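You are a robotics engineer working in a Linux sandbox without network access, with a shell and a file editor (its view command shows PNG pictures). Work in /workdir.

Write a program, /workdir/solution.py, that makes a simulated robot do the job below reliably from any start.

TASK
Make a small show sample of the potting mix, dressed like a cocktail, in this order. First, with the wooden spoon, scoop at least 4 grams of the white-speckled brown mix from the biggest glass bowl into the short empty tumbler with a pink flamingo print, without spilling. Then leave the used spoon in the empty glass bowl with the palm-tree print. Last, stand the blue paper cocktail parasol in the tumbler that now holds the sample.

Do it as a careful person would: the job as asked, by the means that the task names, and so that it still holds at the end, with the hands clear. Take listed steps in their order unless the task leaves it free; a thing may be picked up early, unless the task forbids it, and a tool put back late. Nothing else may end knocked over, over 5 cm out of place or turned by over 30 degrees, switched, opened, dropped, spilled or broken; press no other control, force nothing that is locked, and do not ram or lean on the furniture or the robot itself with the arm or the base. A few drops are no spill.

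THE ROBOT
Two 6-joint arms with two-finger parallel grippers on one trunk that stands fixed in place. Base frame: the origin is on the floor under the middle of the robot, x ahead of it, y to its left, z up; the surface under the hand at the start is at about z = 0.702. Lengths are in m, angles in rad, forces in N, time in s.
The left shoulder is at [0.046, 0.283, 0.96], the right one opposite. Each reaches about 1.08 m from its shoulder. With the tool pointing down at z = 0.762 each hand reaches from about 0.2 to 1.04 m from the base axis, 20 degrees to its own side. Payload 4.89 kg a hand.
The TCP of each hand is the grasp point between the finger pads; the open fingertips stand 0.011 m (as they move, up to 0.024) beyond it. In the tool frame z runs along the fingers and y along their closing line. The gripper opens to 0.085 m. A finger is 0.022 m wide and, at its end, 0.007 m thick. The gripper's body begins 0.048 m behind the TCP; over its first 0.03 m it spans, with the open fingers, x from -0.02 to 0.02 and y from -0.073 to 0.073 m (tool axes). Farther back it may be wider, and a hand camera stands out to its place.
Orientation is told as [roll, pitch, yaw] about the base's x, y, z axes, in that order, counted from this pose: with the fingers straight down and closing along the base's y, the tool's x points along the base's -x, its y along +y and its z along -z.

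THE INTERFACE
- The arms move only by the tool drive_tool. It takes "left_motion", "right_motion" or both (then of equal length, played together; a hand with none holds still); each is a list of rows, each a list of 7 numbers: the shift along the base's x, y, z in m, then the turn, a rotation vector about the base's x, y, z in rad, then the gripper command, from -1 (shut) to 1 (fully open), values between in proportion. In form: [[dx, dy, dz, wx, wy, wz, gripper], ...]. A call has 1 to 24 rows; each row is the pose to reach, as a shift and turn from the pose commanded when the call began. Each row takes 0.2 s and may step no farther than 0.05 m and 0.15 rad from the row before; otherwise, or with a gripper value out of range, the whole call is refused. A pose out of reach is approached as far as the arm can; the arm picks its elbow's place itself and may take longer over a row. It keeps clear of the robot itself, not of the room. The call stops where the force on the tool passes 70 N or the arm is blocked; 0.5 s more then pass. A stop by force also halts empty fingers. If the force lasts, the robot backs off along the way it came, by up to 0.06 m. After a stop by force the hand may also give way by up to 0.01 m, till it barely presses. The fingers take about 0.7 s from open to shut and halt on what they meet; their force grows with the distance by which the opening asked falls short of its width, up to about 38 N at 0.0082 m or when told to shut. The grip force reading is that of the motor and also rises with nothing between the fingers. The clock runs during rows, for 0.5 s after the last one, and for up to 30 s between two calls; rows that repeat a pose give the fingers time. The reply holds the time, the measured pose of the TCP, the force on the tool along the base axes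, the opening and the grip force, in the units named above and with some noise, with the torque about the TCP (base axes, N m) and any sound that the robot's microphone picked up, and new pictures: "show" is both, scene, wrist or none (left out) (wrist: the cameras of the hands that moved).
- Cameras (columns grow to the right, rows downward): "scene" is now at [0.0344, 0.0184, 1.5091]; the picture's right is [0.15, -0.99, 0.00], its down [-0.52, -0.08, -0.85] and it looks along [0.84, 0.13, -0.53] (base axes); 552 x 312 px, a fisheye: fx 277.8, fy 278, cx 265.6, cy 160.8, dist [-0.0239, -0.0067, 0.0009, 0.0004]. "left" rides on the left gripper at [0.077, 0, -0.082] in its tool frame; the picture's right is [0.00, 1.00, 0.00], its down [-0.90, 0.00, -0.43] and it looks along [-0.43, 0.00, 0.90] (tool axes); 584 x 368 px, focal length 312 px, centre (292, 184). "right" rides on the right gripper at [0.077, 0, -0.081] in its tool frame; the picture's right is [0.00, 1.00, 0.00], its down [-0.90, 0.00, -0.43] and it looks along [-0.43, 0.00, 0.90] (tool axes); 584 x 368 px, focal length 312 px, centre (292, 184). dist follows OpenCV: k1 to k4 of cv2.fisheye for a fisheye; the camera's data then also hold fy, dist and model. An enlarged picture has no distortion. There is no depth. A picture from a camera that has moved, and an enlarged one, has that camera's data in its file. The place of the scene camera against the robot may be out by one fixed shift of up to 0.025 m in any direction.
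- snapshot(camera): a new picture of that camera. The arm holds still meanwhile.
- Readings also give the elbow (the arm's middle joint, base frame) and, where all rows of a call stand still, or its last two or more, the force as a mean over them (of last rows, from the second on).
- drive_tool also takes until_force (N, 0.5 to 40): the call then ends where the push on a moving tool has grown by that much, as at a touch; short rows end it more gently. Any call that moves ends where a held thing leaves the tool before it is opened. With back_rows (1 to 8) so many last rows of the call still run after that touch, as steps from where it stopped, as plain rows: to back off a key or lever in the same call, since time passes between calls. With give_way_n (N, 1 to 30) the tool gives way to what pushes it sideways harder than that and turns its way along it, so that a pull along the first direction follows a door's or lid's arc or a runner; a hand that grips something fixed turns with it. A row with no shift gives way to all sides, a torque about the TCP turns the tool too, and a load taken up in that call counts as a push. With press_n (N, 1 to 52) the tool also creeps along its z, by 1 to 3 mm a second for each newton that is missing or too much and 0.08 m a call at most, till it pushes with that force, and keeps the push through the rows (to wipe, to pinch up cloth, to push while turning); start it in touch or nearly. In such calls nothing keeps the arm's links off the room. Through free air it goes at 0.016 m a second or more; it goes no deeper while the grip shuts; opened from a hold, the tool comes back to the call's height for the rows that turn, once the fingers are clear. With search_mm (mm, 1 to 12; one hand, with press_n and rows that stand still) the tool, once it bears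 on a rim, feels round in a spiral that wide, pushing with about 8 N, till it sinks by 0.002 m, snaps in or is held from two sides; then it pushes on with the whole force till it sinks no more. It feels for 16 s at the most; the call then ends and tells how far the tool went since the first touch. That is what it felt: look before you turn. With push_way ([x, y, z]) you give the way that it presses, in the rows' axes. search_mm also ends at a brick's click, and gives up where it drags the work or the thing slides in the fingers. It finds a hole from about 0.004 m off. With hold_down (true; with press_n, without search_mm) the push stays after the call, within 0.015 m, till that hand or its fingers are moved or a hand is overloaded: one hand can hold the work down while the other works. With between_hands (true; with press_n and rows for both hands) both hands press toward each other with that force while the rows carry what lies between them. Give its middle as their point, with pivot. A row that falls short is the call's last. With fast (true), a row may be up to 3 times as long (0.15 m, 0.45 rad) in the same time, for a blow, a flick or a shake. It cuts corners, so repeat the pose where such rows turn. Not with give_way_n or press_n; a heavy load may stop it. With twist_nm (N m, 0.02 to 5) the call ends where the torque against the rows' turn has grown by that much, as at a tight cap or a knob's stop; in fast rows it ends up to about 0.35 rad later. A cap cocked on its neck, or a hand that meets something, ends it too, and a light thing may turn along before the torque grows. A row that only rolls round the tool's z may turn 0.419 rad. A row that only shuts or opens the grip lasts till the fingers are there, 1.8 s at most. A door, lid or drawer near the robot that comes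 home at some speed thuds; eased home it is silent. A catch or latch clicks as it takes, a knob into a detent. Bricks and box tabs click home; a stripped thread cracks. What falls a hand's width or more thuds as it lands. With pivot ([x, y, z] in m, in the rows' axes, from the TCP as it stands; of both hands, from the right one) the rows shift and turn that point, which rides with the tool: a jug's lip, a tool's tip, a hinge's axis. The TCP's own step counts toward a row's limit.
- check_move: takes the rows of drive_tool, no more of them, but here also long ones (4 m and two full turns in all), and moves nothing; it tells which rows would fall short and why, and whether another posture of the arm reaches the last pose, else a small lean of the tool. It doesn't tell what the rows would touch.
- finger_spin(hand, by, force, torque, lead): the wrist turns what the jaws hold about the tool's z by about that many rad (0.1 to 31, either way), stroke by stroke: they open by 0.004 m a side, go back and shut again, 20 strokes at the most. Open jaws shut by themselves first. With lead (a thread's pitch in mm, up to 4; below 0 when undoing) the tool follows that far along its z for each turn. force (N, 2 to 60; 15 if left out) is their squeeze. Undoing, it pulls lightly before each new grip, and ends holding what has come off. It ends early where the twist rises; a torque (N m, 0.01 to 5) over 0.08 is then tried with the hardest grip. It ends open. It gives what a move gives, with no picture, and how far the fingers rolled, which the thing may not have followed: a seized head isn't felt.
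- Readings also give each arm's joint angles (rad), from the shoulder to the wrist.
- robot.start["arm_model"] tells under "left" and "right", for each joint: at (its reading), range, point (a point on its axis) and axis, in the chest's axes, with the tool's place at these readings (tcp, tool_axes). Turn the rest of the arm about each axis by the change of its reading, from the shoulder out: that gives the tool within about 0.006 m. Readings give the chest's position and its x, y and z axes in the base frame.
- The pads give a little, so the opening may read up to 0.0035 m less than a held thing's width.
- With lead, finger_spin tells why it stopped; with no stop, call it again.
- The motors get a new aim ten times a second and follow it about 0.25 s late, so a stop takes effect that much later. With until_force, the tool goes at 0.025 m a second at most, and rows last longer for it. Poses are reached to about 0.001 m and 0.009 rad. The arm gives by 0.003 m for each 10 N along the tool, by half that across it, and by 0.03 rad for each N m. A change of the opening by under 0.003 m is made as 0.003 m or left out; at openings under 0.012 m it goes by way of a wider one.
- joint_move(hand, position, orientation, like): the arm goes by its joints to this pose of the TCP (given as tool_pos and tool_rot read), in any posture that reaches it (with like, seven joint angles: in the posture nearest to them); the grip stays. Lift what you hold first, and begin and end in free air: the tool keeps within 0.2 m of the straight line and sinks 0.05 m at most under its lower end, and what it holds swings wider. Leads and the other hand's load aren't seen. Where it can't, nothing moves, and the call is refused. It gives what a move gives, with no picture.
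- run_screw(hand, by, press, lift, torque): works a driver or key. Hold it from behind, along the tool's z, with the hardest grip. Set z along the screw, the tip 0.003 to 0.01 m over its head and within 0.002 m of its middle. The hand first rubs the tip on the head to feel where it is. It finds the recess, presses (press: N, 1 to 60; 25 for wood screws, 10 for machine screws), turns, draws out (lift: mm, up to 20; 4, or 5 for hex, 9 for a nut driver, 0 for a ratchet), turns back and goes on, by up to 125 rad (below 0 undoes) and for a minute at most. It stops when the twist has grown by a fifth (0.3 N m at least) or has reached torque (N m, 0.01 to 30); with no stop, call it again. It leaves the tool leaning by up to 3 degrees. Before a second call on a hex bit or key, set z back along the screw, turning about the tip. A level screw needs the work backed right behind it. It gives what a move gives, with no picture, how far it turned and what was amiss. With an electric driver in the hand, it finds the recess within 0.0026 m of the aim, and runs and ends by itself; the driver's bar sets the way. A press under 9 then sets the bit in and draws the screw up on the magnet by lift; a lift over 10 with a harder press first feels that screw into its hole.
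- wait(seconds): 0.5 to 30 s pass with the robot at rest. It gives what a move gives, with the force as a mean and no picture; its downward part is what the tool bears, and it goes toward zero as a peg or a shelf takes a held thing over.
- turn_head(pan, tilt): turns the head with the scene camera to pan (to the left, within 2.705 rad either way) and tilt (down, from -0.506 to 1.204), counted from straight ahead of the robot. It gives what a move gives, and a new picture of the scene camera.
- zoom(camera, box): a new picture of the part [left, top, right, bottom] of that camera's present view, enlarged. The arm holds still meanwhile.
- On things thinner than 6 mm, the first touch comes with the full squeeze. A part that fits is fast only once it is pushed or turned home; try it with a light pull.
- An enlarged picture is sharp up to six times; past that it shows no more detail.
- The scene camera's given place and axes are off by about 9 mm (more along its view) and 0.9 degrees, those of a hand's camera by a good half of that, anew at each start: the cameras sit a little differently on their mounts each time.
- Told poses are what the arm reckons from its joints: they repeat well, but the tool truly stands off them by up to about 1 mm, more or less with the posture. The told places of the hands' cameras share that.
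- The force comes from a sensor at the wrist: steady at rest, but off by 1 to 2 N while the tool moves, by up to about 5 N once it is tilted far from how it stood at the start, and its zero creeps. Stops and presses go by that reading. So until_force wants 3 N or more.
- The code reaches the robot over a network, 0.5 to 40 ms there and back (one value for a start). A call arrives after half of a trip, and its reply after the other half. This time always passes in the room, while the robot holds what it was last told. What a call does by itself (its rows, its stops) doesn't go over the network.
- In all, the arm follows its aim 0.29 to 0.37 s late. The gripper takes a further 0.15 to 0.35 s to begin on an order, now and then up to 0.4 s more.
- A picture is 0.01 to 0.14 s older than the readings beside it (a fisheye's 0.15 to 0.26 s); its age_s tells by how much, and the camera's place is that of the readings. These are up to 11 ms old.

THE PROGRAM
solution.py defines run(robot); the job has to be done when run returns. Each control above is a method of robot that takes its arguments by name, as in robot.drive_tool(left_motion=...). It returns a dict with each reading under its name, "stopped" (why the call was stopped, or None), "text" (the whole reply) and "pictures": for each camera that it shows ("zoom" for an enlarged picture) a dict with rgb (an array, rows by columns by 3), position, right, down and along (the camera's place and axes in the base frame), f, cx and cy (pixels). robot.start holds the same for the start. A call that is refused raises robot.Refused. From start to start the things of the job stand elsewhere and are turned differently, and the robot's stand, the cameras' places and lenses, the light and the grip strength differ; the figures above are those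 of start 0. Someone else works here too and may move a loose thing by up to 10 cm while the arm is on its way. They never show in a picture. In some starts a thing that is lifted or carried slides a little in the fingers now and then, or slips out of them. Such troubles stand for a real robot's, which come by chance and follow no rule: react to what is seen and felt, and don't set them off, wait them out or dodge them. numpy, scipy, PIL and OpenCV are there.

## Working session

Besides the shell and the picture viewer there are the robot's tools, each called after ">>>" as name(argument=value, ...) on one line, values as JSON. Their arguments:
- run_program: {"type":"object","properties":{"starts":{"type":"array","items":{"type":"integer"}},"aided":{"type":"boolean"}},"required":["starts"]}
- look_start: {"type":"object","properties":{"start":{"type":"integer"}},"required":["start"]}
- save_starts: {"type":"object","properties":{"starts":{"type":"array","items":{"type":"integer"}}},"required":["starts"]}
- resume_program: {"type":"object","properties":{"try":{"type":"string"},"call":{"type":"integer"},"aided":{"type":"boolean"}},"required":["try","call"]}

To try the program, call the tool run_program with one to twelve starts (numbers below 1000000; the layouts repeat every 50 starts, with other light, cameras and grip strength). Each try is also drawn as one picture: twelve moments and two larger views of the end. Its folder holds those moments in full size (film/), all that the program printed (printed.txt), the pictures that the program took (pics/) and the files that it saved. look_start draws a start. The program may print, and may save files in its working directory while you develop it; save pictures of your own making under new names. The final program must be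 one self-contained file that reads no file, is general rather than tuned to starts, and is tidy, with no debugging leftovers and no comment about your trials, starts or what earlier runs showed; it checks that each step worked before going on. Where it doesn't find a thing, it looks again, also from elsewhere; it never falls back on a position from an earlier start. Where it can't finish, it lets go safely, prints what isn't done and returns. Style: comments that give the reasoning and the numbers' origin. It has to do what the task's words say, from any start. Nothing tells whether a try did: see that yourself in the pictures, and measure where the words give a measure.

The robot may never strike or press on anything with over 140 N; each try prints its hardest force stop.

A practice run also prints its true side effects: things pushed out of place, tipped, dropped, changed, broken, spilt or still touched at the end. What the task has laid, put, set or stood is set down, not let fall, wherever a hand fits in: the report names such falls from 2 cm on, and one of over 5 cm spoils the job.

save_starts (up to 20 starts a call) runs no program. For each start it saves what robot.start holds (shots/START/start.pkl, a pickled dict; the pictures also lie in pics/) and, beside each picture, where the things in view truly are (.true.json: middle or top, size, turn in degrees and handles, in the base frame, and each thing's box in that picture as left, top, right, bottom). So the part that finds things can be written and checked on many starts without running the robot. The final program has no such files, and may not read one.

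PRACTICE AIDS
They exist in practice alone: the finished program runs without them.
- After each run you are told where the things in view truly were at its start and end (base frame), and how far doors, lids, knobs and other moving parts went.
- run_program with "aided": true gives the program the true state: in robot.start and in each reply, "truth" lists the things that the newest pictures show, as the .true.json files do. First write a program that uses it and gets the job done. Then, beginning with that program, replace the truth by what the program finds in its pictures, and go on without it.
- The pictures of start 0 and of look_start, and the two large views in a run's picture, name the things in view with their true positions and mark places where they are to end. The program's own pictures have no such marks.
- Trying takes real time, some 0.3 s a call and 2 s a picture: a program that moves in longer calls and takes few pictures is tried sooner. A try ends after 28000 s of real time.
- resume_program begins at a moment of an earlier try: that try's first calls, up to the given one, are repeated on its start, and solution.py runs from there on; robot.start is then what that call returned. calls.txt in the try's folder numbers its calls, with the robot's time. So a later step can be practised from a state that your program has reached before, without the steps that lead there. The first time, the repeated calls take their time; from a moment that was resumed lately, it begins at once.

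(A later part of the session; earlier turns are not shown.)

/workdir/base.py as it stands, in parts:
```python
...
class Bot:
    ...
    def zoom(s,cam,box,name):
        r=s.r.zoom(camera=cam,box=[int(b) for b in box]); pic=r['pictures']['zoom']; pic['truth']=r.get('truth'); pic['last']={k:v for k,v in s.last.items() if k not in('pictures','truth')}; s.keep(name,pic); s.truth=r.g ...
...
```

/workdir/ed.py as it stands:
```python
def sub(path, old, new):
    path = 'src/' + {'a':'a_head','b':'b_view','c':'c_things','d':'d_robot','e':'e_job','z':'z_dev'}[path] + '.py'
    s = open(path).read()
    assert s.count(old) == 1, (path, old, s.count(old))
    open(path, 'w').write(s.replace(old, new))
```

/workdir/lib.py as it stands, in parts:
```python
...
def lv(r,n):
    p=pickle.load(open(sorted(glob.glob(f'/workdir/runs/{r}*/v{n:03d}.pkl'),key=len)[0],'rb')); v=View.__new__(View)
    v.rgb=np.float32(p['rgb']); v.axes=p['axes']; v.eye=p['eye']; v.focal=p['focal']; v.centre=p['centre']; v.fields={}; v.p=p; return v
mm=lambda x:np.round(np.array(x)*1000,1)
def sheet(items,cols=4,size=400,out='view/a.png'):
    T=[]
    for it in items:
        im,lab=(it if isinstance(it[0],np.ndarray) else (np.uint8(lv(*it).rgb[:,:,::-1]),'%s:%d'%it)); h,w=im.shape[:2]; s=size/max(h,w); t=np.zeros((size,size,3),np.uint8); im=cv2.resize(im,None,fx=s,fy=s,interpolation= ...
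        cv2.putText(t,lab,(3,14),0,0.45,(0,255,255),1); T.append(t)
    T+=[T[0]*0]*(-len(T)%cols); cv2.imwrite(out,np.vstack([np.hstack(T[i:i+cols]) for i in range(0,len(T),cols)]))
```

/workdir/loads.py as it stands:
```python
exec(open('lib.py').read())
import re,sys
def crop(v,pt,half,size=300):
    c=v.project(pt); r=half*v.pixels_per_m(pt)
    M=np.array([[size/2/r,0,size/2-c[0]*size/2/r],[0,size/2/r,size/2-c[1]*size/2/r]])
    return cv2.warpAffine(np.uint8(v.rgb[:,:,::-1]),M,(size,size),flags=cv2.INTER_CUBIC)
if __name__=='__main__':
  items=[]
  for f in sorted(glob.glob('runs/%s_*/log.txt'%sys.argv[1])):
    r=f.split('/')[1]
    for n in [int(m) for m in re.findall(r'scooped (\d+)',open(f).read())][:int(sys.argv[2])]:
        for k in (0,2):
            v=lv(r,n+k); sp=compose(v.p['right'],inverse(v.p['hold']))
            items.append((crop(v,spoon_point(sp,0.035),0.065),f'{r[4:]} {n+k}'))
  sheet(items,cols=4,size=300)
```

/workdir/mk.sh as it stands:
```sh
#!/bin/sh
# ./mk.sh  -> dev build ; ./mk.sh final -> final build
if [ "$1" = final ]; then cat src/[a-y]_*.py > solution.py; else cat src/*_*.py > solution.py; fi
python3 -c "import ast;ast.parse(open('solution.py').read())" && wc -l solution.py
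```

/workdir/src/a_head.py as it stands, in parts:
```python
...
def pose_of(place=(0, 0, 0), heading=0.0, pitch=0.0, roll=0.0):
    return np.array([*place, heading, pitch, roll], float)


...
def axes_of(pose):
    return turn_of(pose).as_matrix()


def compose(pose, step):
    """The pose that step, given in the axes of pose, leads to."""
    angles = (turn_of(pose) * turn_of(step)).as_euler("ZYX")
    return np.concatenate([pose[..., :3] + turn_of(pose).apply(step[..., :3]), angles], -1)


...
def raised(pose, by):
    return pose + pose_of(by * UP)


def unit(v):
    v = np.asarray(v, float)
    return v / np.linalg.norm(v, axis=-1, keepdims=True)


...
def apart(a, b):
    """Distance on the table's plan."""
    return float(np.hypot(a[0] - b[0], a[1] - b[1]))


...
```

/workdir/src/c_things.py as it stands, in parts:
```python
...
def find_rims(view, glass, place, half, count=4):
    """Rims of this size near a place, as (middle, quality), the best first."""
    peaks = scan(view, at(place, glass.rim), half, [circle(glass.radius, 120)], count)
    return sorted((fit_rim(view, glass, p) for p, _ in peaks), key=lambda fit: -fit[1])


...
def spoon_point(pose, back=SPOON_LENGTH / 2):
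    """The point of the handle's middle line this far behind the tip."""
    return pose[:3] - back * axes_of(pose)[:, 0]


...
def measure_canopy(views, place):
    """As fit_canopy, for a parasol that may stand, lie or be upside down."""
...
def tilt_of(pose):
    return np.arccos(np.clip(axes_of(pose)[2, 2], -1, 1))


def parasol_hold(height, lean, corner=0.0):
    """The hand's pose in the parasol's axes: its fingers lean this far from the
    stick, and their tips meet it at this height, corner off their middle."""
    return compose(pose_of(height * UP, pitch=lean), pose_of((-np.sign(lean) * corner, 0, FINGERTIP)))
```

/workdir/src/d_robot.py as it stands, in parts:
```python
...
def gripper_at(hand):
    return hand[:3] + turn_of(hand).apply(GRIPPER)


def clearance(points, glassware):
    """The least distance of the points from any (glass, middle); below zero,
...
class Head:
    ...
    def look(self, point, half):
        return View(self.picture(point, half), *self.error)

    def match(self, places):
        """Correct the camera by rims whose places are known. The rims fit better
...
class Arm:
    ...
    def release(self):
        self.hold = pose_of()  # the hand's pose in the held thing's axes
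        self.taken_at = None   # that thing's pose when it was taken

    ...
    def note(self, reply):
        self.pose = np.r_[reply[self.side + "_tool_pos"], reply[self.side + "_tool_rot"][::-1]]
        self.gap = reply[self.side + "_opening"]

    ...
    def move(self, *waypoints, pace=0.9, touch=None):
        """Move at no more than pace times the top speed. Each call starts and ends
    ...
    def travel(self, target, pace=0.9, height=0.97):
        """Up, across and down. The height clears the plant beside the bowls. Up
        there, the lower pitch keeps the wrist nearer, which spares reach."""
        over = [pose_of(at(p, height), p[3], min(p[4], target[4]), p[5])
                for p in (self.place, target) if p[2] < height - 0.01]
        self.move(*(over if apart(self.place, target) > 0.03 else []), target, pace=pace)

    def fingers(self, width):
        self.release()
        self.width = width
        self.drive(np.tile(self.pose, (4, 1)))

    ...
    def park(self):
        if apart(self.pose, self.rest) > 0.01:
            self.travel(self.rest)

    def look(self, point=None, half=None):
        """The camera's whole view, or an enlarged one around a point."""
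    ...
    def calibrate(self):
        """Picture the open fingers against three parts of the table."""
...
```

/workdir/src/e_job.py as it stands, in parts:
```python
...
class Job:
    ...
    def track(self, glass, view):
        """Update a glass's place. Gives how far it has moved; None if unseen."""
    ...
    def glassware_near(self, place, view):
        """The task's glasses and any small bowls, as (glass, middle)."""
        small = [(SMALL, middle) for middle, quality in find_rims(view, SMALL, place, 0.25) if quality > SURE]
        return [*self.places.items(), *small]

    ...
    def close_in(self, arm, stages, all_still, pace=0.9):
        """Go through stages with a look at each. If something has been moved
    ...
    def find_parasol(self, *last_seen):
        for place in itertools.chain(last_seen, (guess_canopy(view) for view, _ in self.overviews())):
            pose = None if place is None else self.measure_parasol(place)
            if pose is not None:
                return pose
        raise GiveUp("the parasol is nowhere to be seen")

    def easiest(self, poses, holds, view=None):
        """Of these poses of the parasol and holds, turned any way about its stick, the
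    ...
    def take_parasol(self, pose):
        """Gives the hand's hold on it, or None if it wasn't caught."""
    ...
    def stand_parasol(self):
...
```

>>> resume_program(try="046_start105", call=46, aided=true)

```text
start 105: the program ran to its end; ended at 50 s after 2 calls; force stops 0; side effects: blend bowl was pushed out of place; picture: runs/047_start105/film.png
truly, at the start (base frame, m): wooden spoon middle [0.545, -0.115, 0.71], turned 88.0 degrees; big palm-print bowl middle [0.9, -0.056, 0.758], turned -90.0 degrees; flamingo tumbler middle [0.413, -0.037, 0.745], turned -17.0 degrees; medium palm-print bowl middle [0.675, -0.125, 0.742], turned -85.0 degrees; small nursery pot middle [0.595, -0.37, 0.744], turned -90.0 degrees; potted climbing plant middle [0.79, -0.32, 0.815], turned -90.0 degrees; flour scoop middle [0.565, 0.18, 0.723], turned -86.0 degrees; small flamingo bowl middle [0.71, 0.245, 0.738], turned -35.0 degrees; small palm-print bowl middle [0.725, 0.075, 0.738], turned -70.0 degrees; plain glass tumbler middle [0.615, 0.375, 0.745], turned -20.0 degrees; palm-print tumbler middle [0.74, 0.385, 0.745], turned 0.0 degrees
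truly, at the end (base frame, m): wooden spoon middle [0.545, -0.115, 0.71], turned 88.0 degrees; big palm-print bowl middle [0.9, -0.056, 0.758], turned -90.0 degrees; flamingo tumbler middle [0.413, -0.037, 0.745], turned -17.0 degrees; medium palm-print bowl middle [0.617, -0.193, 0.742], turned -86.0 degrees; paper cocktail parasol middle [0.921, 0.169, 0.83], turned -85.0 degrees; small nursery pot middle [0.595, -0.37, 0.744], turned -90.0 degrees; potted climbing plant middle [0.79, -0.32, 0.815], turned -90.0 degrees; small palm-print bowl middle [0.725, 0.075, 0.738], turned -70.0 degrees; left table drawer middle [0.455, 0.057, 0.597], slid to 0.0 (shut 0.0, open 0.3); kitchen scale middle [0.635, -0.575, 0.711], turned -90.0 degrees; right table drawer middle [0.455, -0.538, 0.597], slid to 0.0 (shut 0.0, open 0.3); flour scoop middle [0.565, 0.18, 0.723], turned -86.0 degrees; kitchen scale tare button middle [0.549, -0.63, 0.721], slid to -0.0 (shut 0.0, open 0.002); plain glass tumbler middle [0.615, 0.375, 0.745], turned -20.0 degrees
truly, parts that move: left table drawer slides from 0 (shut) to 300 (open) mm: 0 at the start, 0 to 0 on the way, 0 at the end; right table drawer slides from 0 (shut) to 300 (open) mm: 0 at the start, 0 to 0 on the way, 0 at the end; kitchen scale tare button slides from 0 (shut) to 2 (open) mm: -0 at the start, -0 to -0 on the way, -0 at the end
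time_s: 46.9
left_tool_pos: [0.4004, 0.4494, 1.1201]
left_tool_rot: [0.005, 0.0, -0.005]
left_contact_force: [-0.5, -0.5, -0.1]
left_ft_torque: [0.08, -0.08, 0.0]
left_opening: 0.0851
left_finger_force: 0.1
left_joint angles: [-0.487, -0.433, 0.0, 1.962, 1.532, 1.574, -0.492]
left_elbow: [-0.0939, 0.3301, 1.346]
right_tool_pos: [0.5423, -0.217, 0.866]
right_tool_rot: [0.002, 0.0, 1.531]
right_contact_force: [0.2, -0.2, -1.2]
right_ft_torque: [0.01, 0.03, -0.01]
right_opening: 0.028
right_finger_force: 0.0
right_joint angles: [0.14, 0.271, 0.0, 2.028, 2.297, 1.571, -1.393]
right_elbow: [0.1719, -0.397, 1.3701]
right joints allow a turn about the tool's z of: [4.363, -1.571]
chest position: [0.0, -0.0001, 0.9601]
chest axes: [[1.0, 0.0, -0.0002], [0.0, 1.0, 0.0], [0.0002, 0.0, 1.0]]
head pan, tilt: [0.002, 0.848]
```

```bash
cd /workdir && cat > solution.py <<'EOF'
import numpy as np
def bowl(r):
    return [t['centre'] for t in r.get('truth') or [] if t['name'].startswith('medium')]
def run(robot):
    g=2*0.028/0.085-1
    def go(dz):
        e=(1-np.cos(np.linspace(0,np.pi,3)[1:]))/2
        r=robot.drive_tool(right_motion=[[0,0,dz*k,0,0,0,g] for k in e])
        z=robot.zoom(camera="scene", box=[200,60,350,210])
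        print(r['time_s'], r['right_tool_pos'], r['right_contact_force'], bowl(z))
        return bowl(z)
    b0=bowl(robot.zoom(camera="scene", box=[200,60,350,210]))
    for k in range(3):
        if np.linalg.norm(np.subtract(go(-0.03),b0))>0.004:
            go(0.03*(k+1)); break
    robot.wait(seconds=2)
    print(bowl(robot.zoom(camera="scene", box=[200,60,350,210])))
EOF
```

```text
(no output)
```

>>> resume_program(try="046_start105", call=43, aided=true)

```text
start 105: the program ran to its end; ended at 49 s after 7 calls; force stops 0; side effects: none; picture: runs/048_start105/film.png
truly, at the start (base frame, m): wooden spoon middle [0.545, -0.115, 0.71], turned 88.0 degrees; big palm-print bowl middle [0.9, -0.056, 0.758], turned -90.0 degrees; flamingo tumbler middle [0.413, -0.037, 0.745], turned -17.0 degrees; medium palm-print bowl middle [0.675, -0.125, 0.742], turned -85.0 degrees; small nursery pot middle [0.595, -0.37, 0.744], turned -90.0 degrees; potted climbing plant middle [0.79, -0.32, 0.815], turned -90.0 degrees; flour scoop middle [0.565, 0.18, 0.723], turned -86.0 degrees; small flamingo bowl middle [0.71, 0.245, 0.738], turned -35.0 degrees; small palm-print bowl middle [0.725, 0.075, 0.738], turned -70.0 degrees; plain glass tumbler middle [0.615, 0.375, 0.745], turned -20.0 degrees; palm-print tumbler middle [0.74, 0.385, 0.745], turned 0.0 degrees
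truly, at the end (base frame, m): wooden spoon middle [0.545, -0.115, 0.71], turned 88.0 degrees; big palm-print bowl middle [0.9, -0.056, 0.758], turned -90.0 degrees; flamingo tumbler middle [0.413, -0.037, 0.745], turned -17.0 degrees; medium palm-print bowl middle [0.617, -0.193, 0.742], turned -85.0 degrees; paper cocktail parasol middle [0.921, 0.169, 0.83], turned -85.0 degrees; small nursery pot middle [0.595, -0.37, 0.744], turned -90.0 degrees; potted climbing plant middle [0.79, -0.32, 0.815], turned -90.0 degrees; small palm-print bowl middle [0.725, 0.075, 0.738], turned -70.0 degrees; left table drawer middle [0.455, 0.057, 0.597], slid to 0.0 (shut 0.0, open 0.3); kitchen scale middle [0.635, -0.575, 0.711], turned -90.0 degrees; right table drawer middle [0.455, -0.538, 0.597], slid to 0.0 (shut 0.0, open 0.3); flour scoop middle [0.565, 0.18, 0.723], turned -86.0 degrees; plain glass tumbler middle [0.615, 0.375, 0.745], turned -20.0 degrees
truly, parts that move: left table drawer slides from 0 (shut) to 300 (open) mm: 0 at the start, 0 to 0 on the way, 0 at the end; right table drawer slides from 0 (shut) to 300 (open) mm: 0 at the start, 0 to 0 on the way, 0 at the end
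45.5 [0.5431, -0.2179, 0.8365] [-0.7, 0.0, -0.2] [[0.637, -0.17, 0.742]]
46.6 [0.5429, -0.2179, 0.8665] [-0.7, 0.1, -1.2] [[0.617, -0.193, 0.742]]
[[0.617, -0.193, 0.742]]
```

```bash
cd /workdir && ls -d runs/*/ | wc -l; for r in 032 033 034 035 036 037 038 039 040 041 042 043 044 045 046; do echo -n "$r:$(ls -d runs/${r}_* 2>/dev/null | wc -l) "; done; echo; grep -H "the held" runs/*/log.txt | sed 's/runs.//; s/.log.txt//; s/stop: stopped in//; s/  */ /g' | cut -c1-150; grep -v "check:" runs/046_start113/log.txt | awk '$1>495' | cut -c1-160 | head -30;  awk '$1>504 && $1<506' runs/046_start113/log.txt | cut -c1-120 | sort | uniq -c | sort -rn | head
```

```text
114
032:8 033:8 034:1 035:1 036:1 037:1 038:1 039:1 040:1 041:1 042:1 043:1 044:10 045:8 046:8 
028_start7:225.1 row 15 (left hand): the held 
032_start9: 84.6 row 5 (right hand): the held fill_tumbler>take_spoon_to_work>lay_spoon>bring_spoon>close_in
033_start16: 55.8 row 6 (right hand): the held fill_tumbler>take_spoon_to_work>carry_spoon>lay_spoon>bring_spoon>close_in
033_start18:213.0 row 10 (left hand): the held stand_parasol>set_parasol>close_in
034_start18:215.4 row 17 (left hand): the held 
039_start18:281.2 row 6 (left hand): the held t stand_parasol>take_parasol
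039_start18:299.4 row 6 (left hand): the held t stand_parasol>take_parasol
040_start18:703.6 row 16 (left hand): the held 
042_start18:253.2 row 6 (left hand): the held t take_parasol
042_start18:279.2 row 7 (left hand): the held t 
043_start18:253.4 row 6 (left hand): the held t take_parasol
043_start18:307.7 row 6 (left hand): the held t take_parasol
043_start18:333.8 row 20 (left hand): the held 
044_start14: 90.2 row 7 (right hand): the held fill_tumbler>take_spoon_to_work>carry_spoon
044_start56:217.2 row 10 (left hand): the held stand_parasol>set_parasol>close_in
044_start56:290.2 row 5 (left hand): the held t stand_parasol>take_parasol
046_start109: 55.9 row 9 (right hand): the held fill_tumbler>take_spoon_to_work>carry_spoon
046_start109: 95.9 row 6 (right hand): the held fill_tumbler>take_spoon_to_work>carry_spoon
046_start113: 79.9 row 7 (right hand): the held fill_tumbler>take_spoon_to_work>carry_spoon
046_start113:184.7 row 6 (right hand): the held fill_tumbler>take_spoon_to_work>carry_spoon
046_start113:396.0 row 12 (left hand): the held stand_parasol>set_parasol>close_in
046_start113:501.6 row 16 (left hand): the held stand_parasol>set_parasol>close_in
501.6    stop: stopped in row 16 (left hand): the held  stand_parasol>set_parasol>close_in
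501.6    text: heard: thud stand_parasol>set_parasol>close_in
505.1   canopy 106 2 [311  89 725] 69.4 70 miss 0.2 [-5  4  4]
505.1   canopy 106 2 [311  89 725] 110.7 70 miss 0.2 [-5 -4 61]
505.1   easiest 2 None
505.1   easiest 5 None
505.1 parasol taken False 0.0851 
508.8   canopy 109 2 [312  89 724] 69.4 70 miss 0.2 [-5  3  4]
508.8   canopy 109 2 [312  89 724] 110.7 70 miss 0.1 [-5 -3 61]
508.8   easiest 2 None
508.8   easiest 5 None
508.8 parasol taken False 0.0851 
512.5   canopy 112 2 [312  89 725] 69.4 70 miss 0.2 [-5  3  4]
512.5   canopy 112 2 [312  89 725] 110.6 70 miss 0.2 [-5 -3 61]
512.5   easiest 2 None
512.5   easiest 5 None
512.5 parasol taken False 0.0851 
516.3   canopy 115 2 [312  89 724] 69.3 70 miss 0.2 [-6  3  4]
516.3   canopy 115 2 [312  89 724] 110.7 70 miss 0.2 [-6 -3 60]
516.3   easiest 2 None
516.3   easiest 5 None
516.3 parasol taken False 0.0851 
520.0   canopy 118 2 [312  89 726] 69.7 70 miss 0.2 [-5  0  3]
520.0   canopy 118 2 [312  89 726] 110.3 70 miss 0.2 [-5  0 61]
520.0   easiest 2 None
520.0   easiest 5 None
520.0 parasol taken False 0.0851 
523.7   canopy 121 2 [312  89 725] 69.5 70 miss 0.1 [-4  3  4]
523.7   canopy 121 2 [312  89 725] 110.6 70 miss 0.1 [-4 -3 61]
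523.7   easiest 2 None
      1 505.1 parasol taken False 0.0851 
      1 505.1   easiest 5 None
      1 505.1   easiest 2 None
      1 505.1   canopy 106 2 [311  89 725] 69.4 70 miss 0.2 [-5  4  4]
      1 505.1   canopy 106 2 [311  89 725] 110.7 70 miss 0.2 [-5 -4 61]
      1 505.1    check: ol turned by [-0.087, 0.227, 0.087] rad about the base axes)
```

View /workdir/runs/046_start113/film.png

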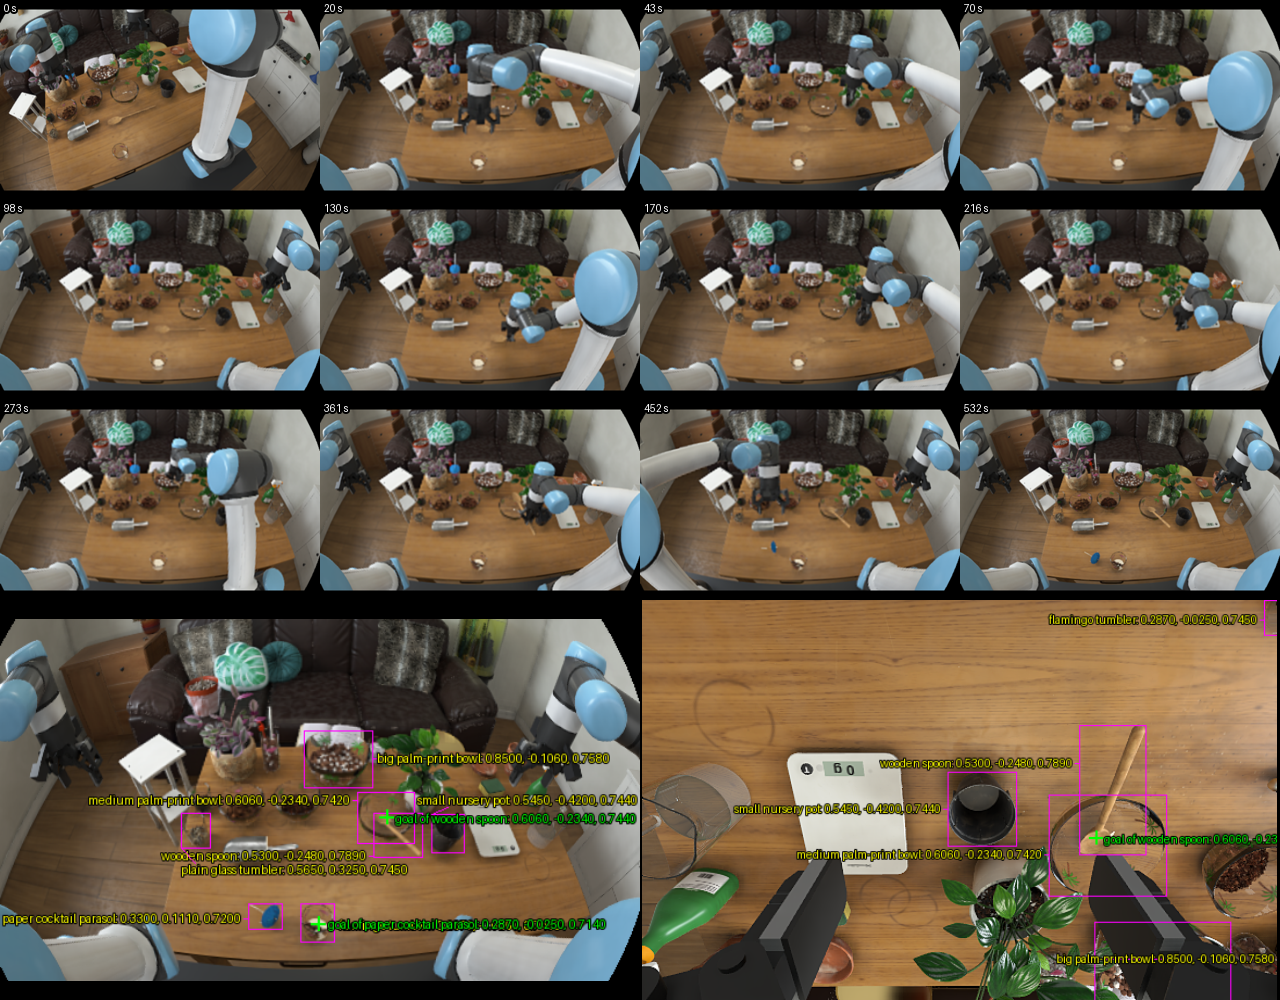

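```bash
cd /workdir && ./mk.sh; grep -v "track\|still\|check:" runs/046_start109/log.txt | awk '$1<150' | cut -c1-170;  grep -v "track\|still\|check:" runs/046_start113/log.txt | awk '$1<260' | cut -c1-170; grep -h "grip True" runs/04[456]*/log.txt | awk '{print $4,$5,$6,$10}' | sort | uniq -c | sort -rn | head -40
```

```text
1434 solution.py
  8.4 mount left [ 2  3 14] 0.0
 15.1 mount right [ 0 -6 -2] 0.1
 28.8 head True [-19  16   0] ('tumbler', [402, 20], array([ 2, -1])) ('empty bowl', [677, -75], array([2, 0])) ('big bowl', [902, -5], array([2, 1]))
 36.5 spoon 8 [552  84 708] [88.1  0. ] q 0.55 err c [0, 2, 0] h [0, 3, 0]
 49.8    stop: stopped in row 2 (right hand): the force fill_tumbler>take_spoon_to_work>carry_spoon>grip_spoon
 52.8 grip True [-250   18] 0.0 [-250   18] 0.0 0.0123 err c [0, 0, -2] h [0, 0, -2]
 55.9    stop: stopped in row 9 (right hand): the held  fill_tumbler>take_spoon_to_work>carry_spoon
 70.9 count 15 0.0
 77.4 spoon 18 [557  40 708] [90.2  0. ] q 0.51 err c [0, 2, 0] h [0, 3, 0]
 90.3    stop: stopped in row 2 (right hand): the force fill_tumbler>take_spoon_to_work>carry_spoon>grip_spoon
 93.5 grip True [-220   18] 0.0 [-220   18] 0.0 0.0123 err c [1, 0, -1] h [2, 0, -1]
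 95.9    stop: stopped in row 6 (right hand): the held  fill_tumbler>take_spoon_to_work>carry_spoon
111.8 count 25 0.0
118.1 spoon 28 [558  35 708] [90.1  0. ] q 0.51 err c [0, 3, 0] h [0, 4, 0]
131.1    stop: stopped in row 2 (right hand): the force fill_tumbler>take_spoon_to_work>carry_spoon>grip_spoon
134.0 grip True [-220   18] 0.0 [-220   18] 0.0 0.0123 err c [0, 0, -1] h [1, 0, -1]
137.4   hold 34 [-220   18] -0.1 q 0.42 err c [1, 0, -1] h [1, 0, -1]
144.8   hold 35 [-220   18] -0.4 q 0.36 err c [1, -1, -2] h [2, -1, -1]
  8.7 mount left [-5  4 -1] 0.5
 16.0 mount right [-3  3  3] 0.0
 30.0 head True [-4 -5  5] ('tumbler', [289, -24], array([2, 1])) ('empty bowl', [627, -175], array([2, 0])) ('big bowl', [855, -106], array([5, 0]))
 37.9 spoon 8 [503 -15 708] [87.9  0. ] q 0.60 err c [-1, 2, 0] h [-1, 3, 0]
 47.8    * MOVED medium palm-print bowl [-19 -58   0] tilt 0 fill_tumbler>take_spoon_to_work>carry_spoon>grip_spoon>close_in
 49.1 grip False [-250   18] 0.0 [0 0] -0.0 0.0281
 59.2 spoon 12 [502 -15 708] [88.  0.] q 0.58 err c [-1, 2, 0] h [-1, 3, 0]
 73.6    stop: stopped in row 2 (right hand): the force fill_tumbler>take_spoon_to_work>carry_spoon>grip_spoon
 77.0 grip True [-100   18] 0.0 [-100   18] 0.0 0.0106 err c [-1, 0, -2] h [-1, 0, -2]
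 79.9    stop: stopped in row 7 (right hand): the held  fill_tumbler>take_spoon_to_work>carry_spoon
 96.5 count 19 0.0
103.2 spoon 22 [501  -8 708] [88.6  0. ] q 0.53 err c [0, 2, 0] h [0, 3, 0]
117.4    stop: stopped in row 2 (right hand): the force fill_tumbler>take_spoon_to_work>carry_spoon>grip_spoon
120.8 grip True [-100   18] 0.0 [-100   18] 0.0 0.0106 err c [-1, 0, -2] h [-1, 1, -2]
124.4   hold 28 [-100   18] -0.5 q 0.38 err c [0, 0, -2] h [0, 0, -1]
132.3    stop: stopped in row 2 (right hand): the force fill_tumbler>take_spoon_to_work>carry_spoon
146.1 spoon 29 [424 -90 708] [88.3  0. ] q 0.51 err c [-1, 2, 0] h [0, 2, 0]
154.8 grip False [-220   18] 0.0 [0 0] -0.0 0.0281
165.1 spoon 32 [425 -90 708] [88.4  0. ] q 0.48 err c [0, 2, 0] h [1, 3, 0]
178.7    stop: stopped in row 2 (right hand): the force fill_tumbler>take_spoon_to_work>carry_spoon>grip_spoon
181.8 grip True [-220   18] 0.0 [-220   18] 0.0 0.0125 err c [0, -1, -2] h [0, 1, -2]
184.7    stop: stopped in row 6 (right hand): the held  fill_tumbler>take_spoon_to_work>carry_spoon
201.2 count 39 0.0
207.6 spoon 42 [427 -97 708] [87.1  0. ] q 0.48 err c [-1, 2, 0] h [-1, 3, 0]
221.3    stop: stopped in row 2 (right hand): the force fill_tumbler>take_spoon_to_work>carry_spoon>grip_spoon
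224.8 grip True [-220   18] 0.0 [-220   18] 0.0 0.0125 err c [-1, 0, -1] h [-1, 0, -1]
228.4   hold 48 [-219   18] 0.2 q 0.30 err c [0, 0, -1] h [0, 0, -1]
235.9   hold 49 [-223   18] 10.6 q 0.24 err c [-1, 0, -2] h [0, 0, 0]
243.5 laid big bowl 20.2 err c [0, -1, -3] h [1, 0, -2]
247.4 spoon 51 [912 -91 758] [17.  18.9] q 0.54 err c [-5, 0, 2] h [-4, 0, 4]
256.7 grip True [-145    6] 36.0 [-145    6] 36.0 0.0106 err c [-5, 0, 2] h [-4, 0, 4]
     15 [-145 6] 36.0 0.0108
      8 [-220 10] 0.0 0.012
      6 [-250 18] 0.0 0.0124
      6 [-250 18] 0.0 0.0123
      4 [-220 18] 0.0 0.0125
      4 [-145 6] 36.0 0.0109
      4 [-145 6] 36.0 0.0107
      3 [-250 18] 0.0 0.0125
      3 [-220 18] 0.0 0.0124
      3 [-220 18] 0.0 0.0123
      3 [-145 6] 36.0 0.0113
      2 [-222 10] 10.0 0.0117
      2 [-220 10] 0.0 0.0119
      2 [-145 6] 36.0 0.0112
      2 [-145 6] 36.0 0.0111
      2 [-100 18] 0.0 0.0106
      1 [-93 20] -20.0 0.0108
      1 [-93 20] -20.0 0.0107
      1 [-250 18] 0.0 0.0126
      1 [-243 20] 10.0 0.0125
      1 [-240 10] 0.0 0.0124
      1 [-230 18] 0.0 0.0124
      1 [-230 10] 0.0 0.0123
      1 [-223 9] 20.0 0.0117
      1 [-222 10] 10.0 0.0125
      1 [-222 10] 10.0 0.0124
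      1 [-222 10] 10.0 0.012
      1 [-222 10] 10.0 0.0119
      1 [-222 10] 10.0 0.0118
      1 [-220 10] 0.0 0.0125
      1 [-220 10] 0.0 0.0123
      1 [-220 10] 0.0 0.0121
      1 [-220 10] 0.0 0.0115
      1 [-145 6] 36.0 0.0106
      1 [-145 6] 36.0 0.0105
      1 [-100 18] 0.0 0.0109
```

```bash
cd /workdir && cat exp_lie.py exp_rec.py; grep -n "" runs/046_start113/calls.txt | awk '$2>499 && $2<507' | head -20; grep -v "track\|still\|check:" runs/046_start113/log.txt | awk '$1>380 && $1<502' | cut -c1-150
```

```text
def run(robot):
    global LYING_HOLDS
    spy = Spy(robot)
    pics = {s: spy.snapshot(camera=s)['pictures'][s] for s in ('left', 'right')}
    spy.start = dict(robot.start, pictures=pics)
    j = Job(spy); arm = j.left
    try:
        arm.park(); arm.calibrate()
        j.head.look(np.array([0.6, -0.05, 0.75]), 0.4)
        j.places = {g: at(tc(n), g.rim) for g, n in NAMES.items()}; j.head.match(j.places)
        pose = j.find_parasol()
        for k, d in enumerate(DEPTHS):
            LYING_HOLDS = [parasol_hold(APEX - d, lean, 0.005) for lean in deg([-22, 22])]
            log('DEPTH', d); t0 = tilt_of(pose); hold = None
            with suppress(Slipped):
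                hold = j.take_parasol(pose)
                if hold is not None:
                    pair = j.easiest([pose_of((0.47, 0.03, TABLE + 0.036), deg(h), deg(74)) for h in [(-90, -30, 30, 150, 90, -150)[k % 6]]], [hold]) or j.easiest([pose_of((0.47, 0.03, TABLE + 0.036), deg(h), deg(74)) for h in range(0, 360, 45)], [hold])
                    arm.travel(raised(compose(*pair), 0.05)); log('CARRIED', par_err(compose(arm.pose, inverse(pair[1])))); arm.put(compose(*pair)); pose = pair[0]
            log('RESULT', d, dg(t0), hold is not None)
            pose = j.find_parasol(pose[:3])
    except Exception: traceback.print_exc(file=LOG); print(traceback.format_exc()[-300:])

def run(robot):
    spy = Spy(robot)
    pics = {s: spy.snapshot(camera=s)['pictures'][s] for s in ('left', 'right')}
    spy.start = dict(robot.start, pictures=pics)
    j = Job(spy); arm = j.left
    try:
        arm.park(); arm.calibrate()
        j.head.look(np.array([0.6, -0.05, 0.75]), 0.4)
        j.places = {g: at(tc(n), g.rim) for g, n in NAMES.items()}; j.head.match(j.places)
        j.stand_parasol(); print('ok', DEV['truth']['paper cocktail parasol'])
        for D in DROPS:
            hold = j.take_parasol(j.find_parasol())
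            with suppress(Slipped): arm.travel(pose_of(D[:3], *deg(D[3:])))
            arm.fingers(0.03); arm.park(); j.head.look(at(D, 0.75), 0.3); t = DEV['truth']['paper cocktail parasol']; log('DROPPED', t); print('dropped', t['centre'], t['tilt'])
            j.stand_parasol(); print('ok', DEV['truth']['paper cocktail parasol']['tilt'])
    except Exception: traceback.print_exc(file=LOG); print(traceback.format_exc()[-300:])
392:392 501.6 s drive_tool
393:393 501.6 s check_move
394:394 503.5 s drive_tool
395:395 503.5 s zoom
396:396 503.6 s check_move
397:397 505.1 s drive_tool
398:398 505.1 s zoom
399:399 505.5 s snapshot
400:400 505.7 s check_move
401:401 505.7 s check_move
402:402 505.8 s check_move
382.6   canopy 79 2 [857 118 855] 32.5 28 miss 0.4 [-1  2  4]
382.6   canopy 79 2 [857 118 855] 147.5 28 miss 0.4 [-1 -2 61]
382.6   easiest 1 (array([ 0,  0, 35]), array([ -2.1, -32.3,   3.9]))
385.2   canopy 80 1 [857 118 856] 32.5 28 miss 0.4 [-1  3  3]
385.2   canopy 80 1 [857 118 856] 32.5 28 miss 0.4 [-1  3  3]
386.4   canopy 81 1 [858 118 856] 32.5 28 miss 0.4 [0 3 4]
386.4   canopy 81 2 [856 118 857] 28.3 28 miss 0.2 [0 0 1]
387.6   canopy 82 1 [856 118 856] 28.3 28 miss 0.2 [ 0 -1  2]
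387.6   canopy 82 3 [855 118 857] 28.3 28 miss 0.3 [-1 -1  1]
391.1    * MOVED spotted paper straw [-1 -1  0] tilt 16 stand_parasol>take_parasol
393.0 parasol taken True 0.0034 [ 0 -4  0]
393.0   easiest 1 (array([ 0,  0, 35]), array([0., 0., 0.]))
396.0    stop: stopped in row 12 (left hand): the held  stand_parasol>set_parasol>close_in
396.0    text: heard: thud stand_parasol>set_parasol>close_in
399.3    * MOVED paper cocktail parasol [-4 -3 -1] tilt 148 stand_parasol>find_parasol>measure_parasol
399.3    * MOVED flamingo stirrer [-2 -1  0] tilt 15 stand_parasol>find_parasol>measure_parasol
409.2   canopy 87 2 [443  24 715] 30.5 148 miss 0.3 [-1 -1 66]
409.2   canopy 87 2 [443  24 715] 149.5 148 miss 0.3 [-1  1 -2]
409.2   easiest 5 (array([ -9,   0, -55]), array([111.9, -28. , -27.7]))
420.5   canopy 89 1 [442  25 717] 149.5 148 miss 0.2 [0 1 0]
420.5   canopy 89 1 [442  25 717] 149.5 148 miss 0.2 [0 1 0]
421.7   canopy 90 1 [442  26 717] 149.5 148 miss 0.2 [-1  1  0]
421.7   canopy 90 2 [442  24 718] 148.3 148 miss 0.1 [-1  1  1]
422.9   canopy 91 1 [443  25 717] 148.3 148 miss 0.1 [-2  1  0]
422.9   canopy 91 3 [442  25 717] 148.3 148 miss 0.1 [-1  1  0]
428.4 parasol taken True 0.0042 [-2  0 -1]
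428.4   easiest 1 (array([ -9,   0, -55]), array([90., 52.,  0.]))
441.9    * MOVED paper cocktail parasol [ -2   7 -16] tilt 70 stand_parasol>lay_parasol
453.6   canopy 94 2 [373  99 727] 110.3 70 miss 0.2 [ 1 -3 62]
453.6   canopy 94 2 [373  99 727] 69.7 70 miss 0.2 [1 3 3]
453.6   easiest 2 (array([ 2,  4, 36]), array([-123.5,   40.9,  -32.4]))
459.3   canopy 96 1 [374  98 730] 69.7 70 miss 0.1 [0 1 1]
459.3   canopy 96 1 [374  98 730] 69.7 70 miss 0.1 [0 1 1]
460.5   canopy 97 1 [374  99 729] 69.7 70 miss 0.0 [1 2 2]
460.5   canopy 97 2 [374  99 729] 69.8 70 miss 0.1 [1 1 2]
461.7   canopy 98 1 [374 100 729] 69.8 70 miss 0.0 [1 1 3]
461.7   canopy 98 3 [374  99 729] 69.6 70 miss 0.1 [1 2 2]
465.1    * MOVED paper cocktail parasol [ 5 11  0] tilt 70 stand_parasol>take_parasol
468.9 parasol taken False 0.0201 
480.3   canopy 100 2 [378 111 727] 69.6 70 miss 0.1 [-4  0  3]
480.3   canopy 100 2 [378 111 727] 110.4 70 miss 0.1 [-4  0 61]
480.3   easiest 2 (array([-4,  1, 36]), array([ 68. , -45.6,  18.5]))
485.7   canopy 102 1 [378 111 730] 69.6 70 miss 0.1 [0 0 3]
485.7   canopy 102 1 [378 111 730] 69.6 70 miss 0.1 [0 0 3]
486.8   canopy 103 1 [378 112 730] 69.6 70 miss 0.1 [0 0 3]
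486.8   canopy 103 2 [378 111 730] 72.2 70 miss 0.1 [1 0 3]
488.0   canopy 104 1 [378 112 729] 72.2 70 miss 0.1 [1 0 4]
488.0   canopy 104 3 [378 112 730] 69.5 70 miss 0.1 [0 0 3]
493.6 parasol taken True 0.003 [-2 -1  0]
493.6   easiest 1 (array([ 4,  0, 36]), array([ 0., 22.,  0.]))
501.6    stop: stopped in row 16 (left hand): the held  stand_parasol>set_parasol>close_in
501.6    text: heard: thud stand_parasol>set_parasol>close_in
```

```bash
cd /workdir && python3 - <<'EOF'
from ed import sub
sub('e', """# touch would send it skidding. Where the knob is out of reach, they reach 0.012
# past the stick, at leans that keep the camera off the table when it is laid down.
""", """# touch would send it skidding. Where the knob is out of reach, they take the stick:
# near its tip and deeply, or higher up and less so if it lies close over the table.
# Their leans keep the camera off the table when the parasol is laid down.
""")
sub('e', """STICK_HOLDS = [compose(parasol_hold(0.035 - STICK_TIP, lean), pose_of(-0.012 * UP))
               for lean in deg([-115, -100, 100, 115, 130])]
""", """STICK_HOLDS = [[compose(parasol_hold(height - STICK_TIP, lean), pose_of(-depth * UP))
                for lean in deg([-115, -100, 100, 115, 130])]
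               for height, depth in ((0.035, 0.012), (0.047, 0.007))]
""")
sub('e', "[LYING_HOLDS] * int(tilt < deg(100)) + [STICK_HOLDS]", "[LYING_HOLDS] * int(tilt < deg(100)) + STICK_HOLDS")
sub('e', """        pair = self.easiest(poses, [hold], view)
""", """        pair = self.easiest([p for p in poses if self.easiest([p], LYING_HOLDS, view)], [hold], view)
""")
sub('e', """        glassware = view and self.glassware_near(poses[0], view)
""", """        glassware = view and poses and self.glassware_near(poses[0], view)
""")
sub('e', """        if not self.close_in(arm, [raised(grip, up) for up in (0.14, 0.08, 0.03)], self.spoon_lies_still):
            return False
""", """        # Down among the glassware by short steps, so that the hand can still draw
        # back from a glass that is on the move.
        if not self.close_in(arm, [raised(grip, up) for up in np.linspace(0.14, 0.03, 5)], self.spoon_lies_still):
            return False
""")
sub('e', "(ahead, glass.rim, pitch)], pace=0.7)", "(ahead, glass.rim + 0.012, pitch)], pace=0.7)")
sub('e', """                if quality > SURE - 0.05:
                    self.spoon = pose
                    return views
""", """                if quality > SURE - 0.05:
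                    self.spoon = pose
                    self.track_near(spoon_point(pose), views[0])
                    return views
""")
sub('e', """        if any([self.track(glass, view) for glass, place in self.places.items()
                if apart(place, self.right.pose) < glass.radius + 0.2]):
            return False
""", """        if self.track_near(self.right.pose, view):
            return False
""")
sub('e', """    def glass_stands(self, glass, arm, view=None):
""", """    def track_near(self, point, view):
        \"\"\"Update the places of the glasses by a point. Gives whether any has moved.\"\"\"
        return any([self.track(glass, view) for glass, place in self.places.items()
                    if apart(place, point) < glass.radius + 0.2])

    def glass_stands(self, glass, arm, view=None):
""")
EOF
cat > exp_drop2.py <<'EOF'

def run(robot):
    spy = Spy(robot)
    pics = {s: spy.snapshot(camera=s)['pictures'][s] for s in ('left', 'right')}
    spy.start = dict(robot.start, pictures=pics)
    j = Job(spy); arm = j.left
    def state():
        arm.park(); j.head.look(np.array([0.6, 0.05, 0.75]), 0.4); t = DEV['truth']['paper cocktail parasol']; return t['centre'], t['tilt']
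    try:
        arm.park(); arm.calibrate()
        j.head.look(np.array([0.6, -0.05, 0.75]), 0.4)
        j.places = {g: at(tc(n), g.rim) for g, n in NAMES.items()}; j.head.match(j.places)
        if FIRST: j.stand_parasol(); print('ok', state())
        for share in SHARES:
            hold = None
            while hold is None: hold = j.take_parasol(j.find_parasol())
            a = np.r_[GLASS, 0.97]; b = at(j.places[TUMBLER], 0.97); p = a + share * (b - a); d = unit(b - a)
            with suppress(Slipped):
                arm.travel(pose_of(p - 0.14 * d))
                arm.release(); arm.width = 0.0
                rows = arm.rows(np.array([arm.pose + pose_of(k * d) for k in (0.015, 0.05, 0.09, 0.13, 0.17, 0.2)]))
                for r in rows['left_motion'][1:]: r[6] = -0.6
                arm.note(spy.drive_tool(**rows))
            arm.fingers(0.03); s = state(); log('DROPPED', share, s); print('dropped', share, s, end=' ')
            t0 = DEV['t']
            j.stand_parasol(); print('ok', state()[1], int(DEV['t'] - t0))
    except Exception: traceback.print_exc(file=LOG); print(traceback.format_exc()[-200:])
EOF
./mk.sh; (echo "FIRST=True; GLASS=(0.871,0.119); SHARES=[0.9,0.8,0.7,0.6,0.5,0.4]"; cat exp_drop2.py) >> solution.py
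```

```text
1443 solution.py
```

>>> resume_program(try="046_start113", call=392, aided=true)

```text
start 113: the program ran to its end; ended at 557 s after 101 calls; force stops 0; side effects: parasol was dropped, not set down; picture: runs/049_start113/film.png
truly, at the start (base frame, m): wooden spoon middle [0.495, -0.165, 0.71], turned 88.0 degrees; big palm-print bowl middle [0.85, -0.106, 0.758], turned -90.0 degrees; flamingo tumbler middle [0.287, -0.025, 0.745], turned -120.0 degrees; medium palm-print bowl middle [0.625, -0.175, 0.742], turned -85.0 degrees; paper cocktail parasol middle [0.871, 0.119, 0.83], turned -85.0 degrees; potted climbing plant middle [0.74, -0.37, 0.815], turned -90.0 degrees; flour scoop middle [0.515, 0.13, 0.723], turned -86.0 degrees; small flamingo bowl middle [0.66, 0.195, 0.738], turned -35.0 degrees; small palm-print bowl middle [0.675, 0.025, 0.738], turned -70.0 degrees; small nursery pot middle [0.545, -0.42, 0.744], turned -90.0 degrees; plain glass tumbler middle [0.565, 0.325, 0.745], turned -20.0 degrees; spotted paper straw middle [0.892, 0.115, 0.825], turned -88.0 degrees; palm-print tumbler middle [0.69, 0.335, 0.745], turned 0.0 degrees; tall flamingo glass middle [0.879, 0.12, 0.782], turned -90.0 degrees; potted tradescantia middle [0.859, 0.259, 0.863], turned -90.0 degrees
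truly, at the end (base frame, m): wooden spoon middle [0.53, -0.248, 0.789], turned 10.0 degrees; big palm-print bowl middle [0.85, -0.106, 0.758], turned -90.0 degrees; flamingo tumbler middle [0.287, -0.025, 0.745], turned -120.0 degrees; medium palm-print bowl middle [0.606, -0.234, 0.742], turned -85.0 degrees; paper cocktail parasol middle [0.33, 0.111, 0.72], turned -75.0 degrees; flour scoop middle [0.515, 0.13, 0.723], turned -86.0 degrees; small nursery pot middle [0.545, -0.42, 0.744], turned -90.0 degrees
truly, parts that move: left table drawer slides from 0 (shut) to 300 (open) mm: 0 at the start, 0 to 0 on the way, 0 at the end
^^^^^^^^^^^^
  File "solution.py", line 688, in drive
    raise GiveUp(f"the {self.side} arm stopped short ({stopped or 'out of reach'})")
<run_path>.GiveUp: the left arm stopped short (out of reach)
```

```bash
cd /workdir; grep -v "track" runs/049_start113/log.txt | cut -c1-200 | tail -50; tail -8 runs/049_start113/calls.txt
```

```text
535.8   easiest 2 None
535.8   easiest 5 None
535.8   easiest 5 None
535.8 parasol taken False 0.0851 
539.5   canopy 20 2 [312  89 725] 69.2 70 miss 0.2 [-4  3  4]
539.5   canopy 20 2 [312  89 725] 110.8 70 miss 0.2 [-5 -3 61]
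539.5    check: ol turned by [-0.122, 0.227, 0.017] rad about the base axes)
539.5    check: ol turned by [-0.087, 0.227, 0.087] rad about the base axes)
539.5   easiest 2 None
539.5   easiest 5 None
539.5   easiest 5 None
539.5 parasol taken False 0.0851 
543.4   canopy 23 2 [312  89 726] 69.5 70 miss 0.1 [-4  3  3]
543.4   canopy 23 2 [312  89 726] 110.6 70 miss 0.1 [-4 -3 61]
543.4    check: ol turned by [-0.122, 0.227, 0.035] rad about the base axes)
543.4    check: ol turned by [-0.087, 0.227, 0.087] rad about the base axes)
543.4   easiest 2 None
543.4   easiest 5 None
543.4   easiest 5 None
543.4 parasol taken False 0.0851 
547.4   canopy 26 2 [311  88 728] 69.7 70 miss 0.1 [-3  0  2]
547.4   canopy 26 2 [311  88 728] 110.4 70 miss 0.1 [-3  0 63]
547.4    check: ol turned by [-0.262, 0.454, 0.017] rad about the base axes)
547.4   easiest 2 (array([-1, -4, 36]), array([-74.5,  25.9,  52.2]))
557.1    text: left hand out of reach, approached as far as the arm can: row 18 (row 18: the arm would meet the robot's body; short by 0.006 m and 0.0 rad) stand_parasol>take_parasol>close_in
Traceback (most recent call last):
  File "solution.py", line 1457, in run
    if FIRST: j.stand_parasol(); print('ok', state())
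              ~~~~~~~~~~~~~~~^^
  File "solution.py", line 1328, in stand_parasol
    hold = self.take_parasol(pose)
  File "solution.py", line 1403, in g
    r = f(*a, **k); after(r, *a, **k); return r
  File "solution.py", line 1273, in take_parasol
    if not self.close_in(arm, map(short_of_grip, (0.11, 0.06, 0.02)), still):
           ~~~~~~~~~~~~~^^^^^^^^^^^^^^^^^^^^^^^^^^^^^^^^^^^^^^^^^^^^^^^^^^^^
  File "solution.py", line 981, in close_in
    (arm.move if way_back else arm.travel)(stage, pace=pace)
    ~~~~~~~~~~~~~~~~~~~~~~~~~~~~~~~~~~~~~~^^^^^^^^^^^^^^^^^^
  File "solution.py", line 723, in travel
    self.move(*(over if apart(self.place, target) > 0.03 else []), target, pace=pace)
    ~~~~~~~~~^^^^^^^^^^^^^^^^^^^^^^^^^^^^^^^^^^^^^^^^^^^^^^^^^^^^^^^^^^^^^^^^^^^^^^^^
  File "solution.py", line 716, in move
    return all(self.drive(part, **options) for part in np.split(poses, calls))
  File "solution.py", line 716, in <genexpr>
    return all(self.drive(part, **options) for part in np.split(poses, calls))
               ~~~~~~~~~~^^^^^^^^^^^^^^^^^
  File "solution.py", line 688, in drive
    raise GiveUp(f"the {self.side} arm stopped short ({stopped or 'out of reach'})")
<run_path>.GiveUp: the left arm stopped short (out of reach)
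486 547.5 s zoom
487 547.9 s snapshot
488 548.0 s check_move
489 548.1 s check_move
490 548.1 s check_move
491 548.1 s check_move
492 552.8 s drive_tool
493 557.1 s drive_tool
```

```bash
cd /workdir && cat > t14.py <<'EOF'
exec(open('loads.py').read().split("if __name__")[0])
v=lv('049_start113',21)
print(v.p['stack'], v.p['cam'])
t=v.p['truth']['paper cocktail parasol']; print(t)
pose,miss=measure_canopy([lv('049_start113',19),lv('049_start113',20)],np.array([.312,.089,.725])); print(pose[:3],np.degrees(pose[3:]),axes_of(pose)[:,2])
pl=[(g,v.p['places'][g.name]) for g in (BIG,EMPTY,TUMBLER)]
small=[(SMALL,m,q) for m,q in find_rims(v,SMALL,pose,0.25)]; print(small)
for name,holds in (('lie',LYING_HOLDS),('s0',STICK_HOLDS[0]),('s1',STICK_HOLDS[1])):
    for i,h in enumerate(holds):
        rows=[]
        for turn in deg(range(0,360,15)):
            hand=compose(pose,compose(pose_of(heading=turn),h)); P=gripper_at(hand)
            rows.append((np.degrees(tilt_of(hand)),np.degrees(hand[3]),mm(P[:,2].min()-TABLE),mm(clearance(P,pl))))
        rows.sort(); print(name,i,np.round(rows[:3]).tolist())
sheet([('049_start113',19),('049_start113',21)],cols=2,size=500)
EOF
python3 t14.py
```

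```text
stand_parasol>take_parasol left
{'name': 'paper cocktail parasol', 'centre': [0.33, 0.111, 0.72], 'size': [0.067, 0.067, 0.1], 'yaw': -75.0, 'tilt': 70, 'foot_top_z': [0.662, 0.778]}
[0.312 0.089 0.725] [-90.     64.863  33.237] [-0.548 -0.757  0.355]
[(Glass(name='small bowl', radius=0.0705, rim=0.7749999999999999, floor=0.04), array([0.411, 0.078, 0.775]), 0.1781089671927304), (Glass(name='small bowl', radius=0.0705, rim=0.7749999999999999, floor=0.04), array([0.291, 0.023, 0.775]), 0.12602957832113898), (Glass(name='small bowl', radius=0.0705, rim=0.7749999999999999, floor=0.04), array([ 0.412, -0.124,  0.775]), 0.12369034847865709), (Glass(name='small bowl', radius=0.0705, rim=0.7749999999999999, floor=0.04), array([0.388, 0.016, 0.775]), 0.10719660414669999)]
lie 0 [[47.0, -127.0, 16.0, -6.0], [48.0, -107.0, 12.0, -4.0], [48.0, -146.0, 11.0, -8.0]]
lie 1 [[47.0, 53.0, 16.0, -6.0], [48.0, 73.0, 12.0, -8.0], [48.0, 34.0, 11.0, -8.0]]
s0 0 [[46.0, -126.0, -10.0, 100.0], [48.0, -134.0, -14.0, 102.0], [48.0, -117.0, -14.0, 99.0]]
s0 1 [[31.0, -126.0, -10.0, 101.0], [34.0, -129.0, -14.0, 102.0], [34.0, -123.0, -14.0, 100.0]]
s0 2 [[31.0, 54.0, -10.0, 86.0], [34.0, 51.0, -14.0, 95.0], [34.0, 57.0, -14.0, 77.0]]
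s0 3 [[46.0, 54.0, -10.0, 100.0], [48.0, 46.0, -14.0, 102.0], [48.0, 63.0, -14.0, 99.0]]
s0 4 [[61.0, 55.0, -9.0, 100.0], [62.0, 36.0, -13.0, 102.0], [63.0, 73.0, -14.0, 99.0]]
s1 0 [[46.0, -126.0, -2.0, 92.0], [48.0, -134.0, -6.0, 94.0], [48.0, -117.0, -7.0, 91.0]]
s1 1 [[31.0, -126.0, -1.0, 92.0], [34.0, -129.0, -5.0, 94.0], [34.0, -123.0, -6.0, 91.0]]
s1 2 [[31.0, 54.0, -1.0, 84.0], [34.0, 51.0, -5.0, 93.0], [34.0, 57.0, -6.0, 74.0]]
s1 3 [[46.0, 54.0, -2.0, 92.0], [48.0, 46.0, -6.0, 94.0], [48.0, 63.0, -7.0, 91.0]]
s1 4 [[61.0, 55.0, -2.0, 94.0], [62.0, 36.0, -7.0, 96.0], [63.0, 73.0, -7.0, 92.0]]
```

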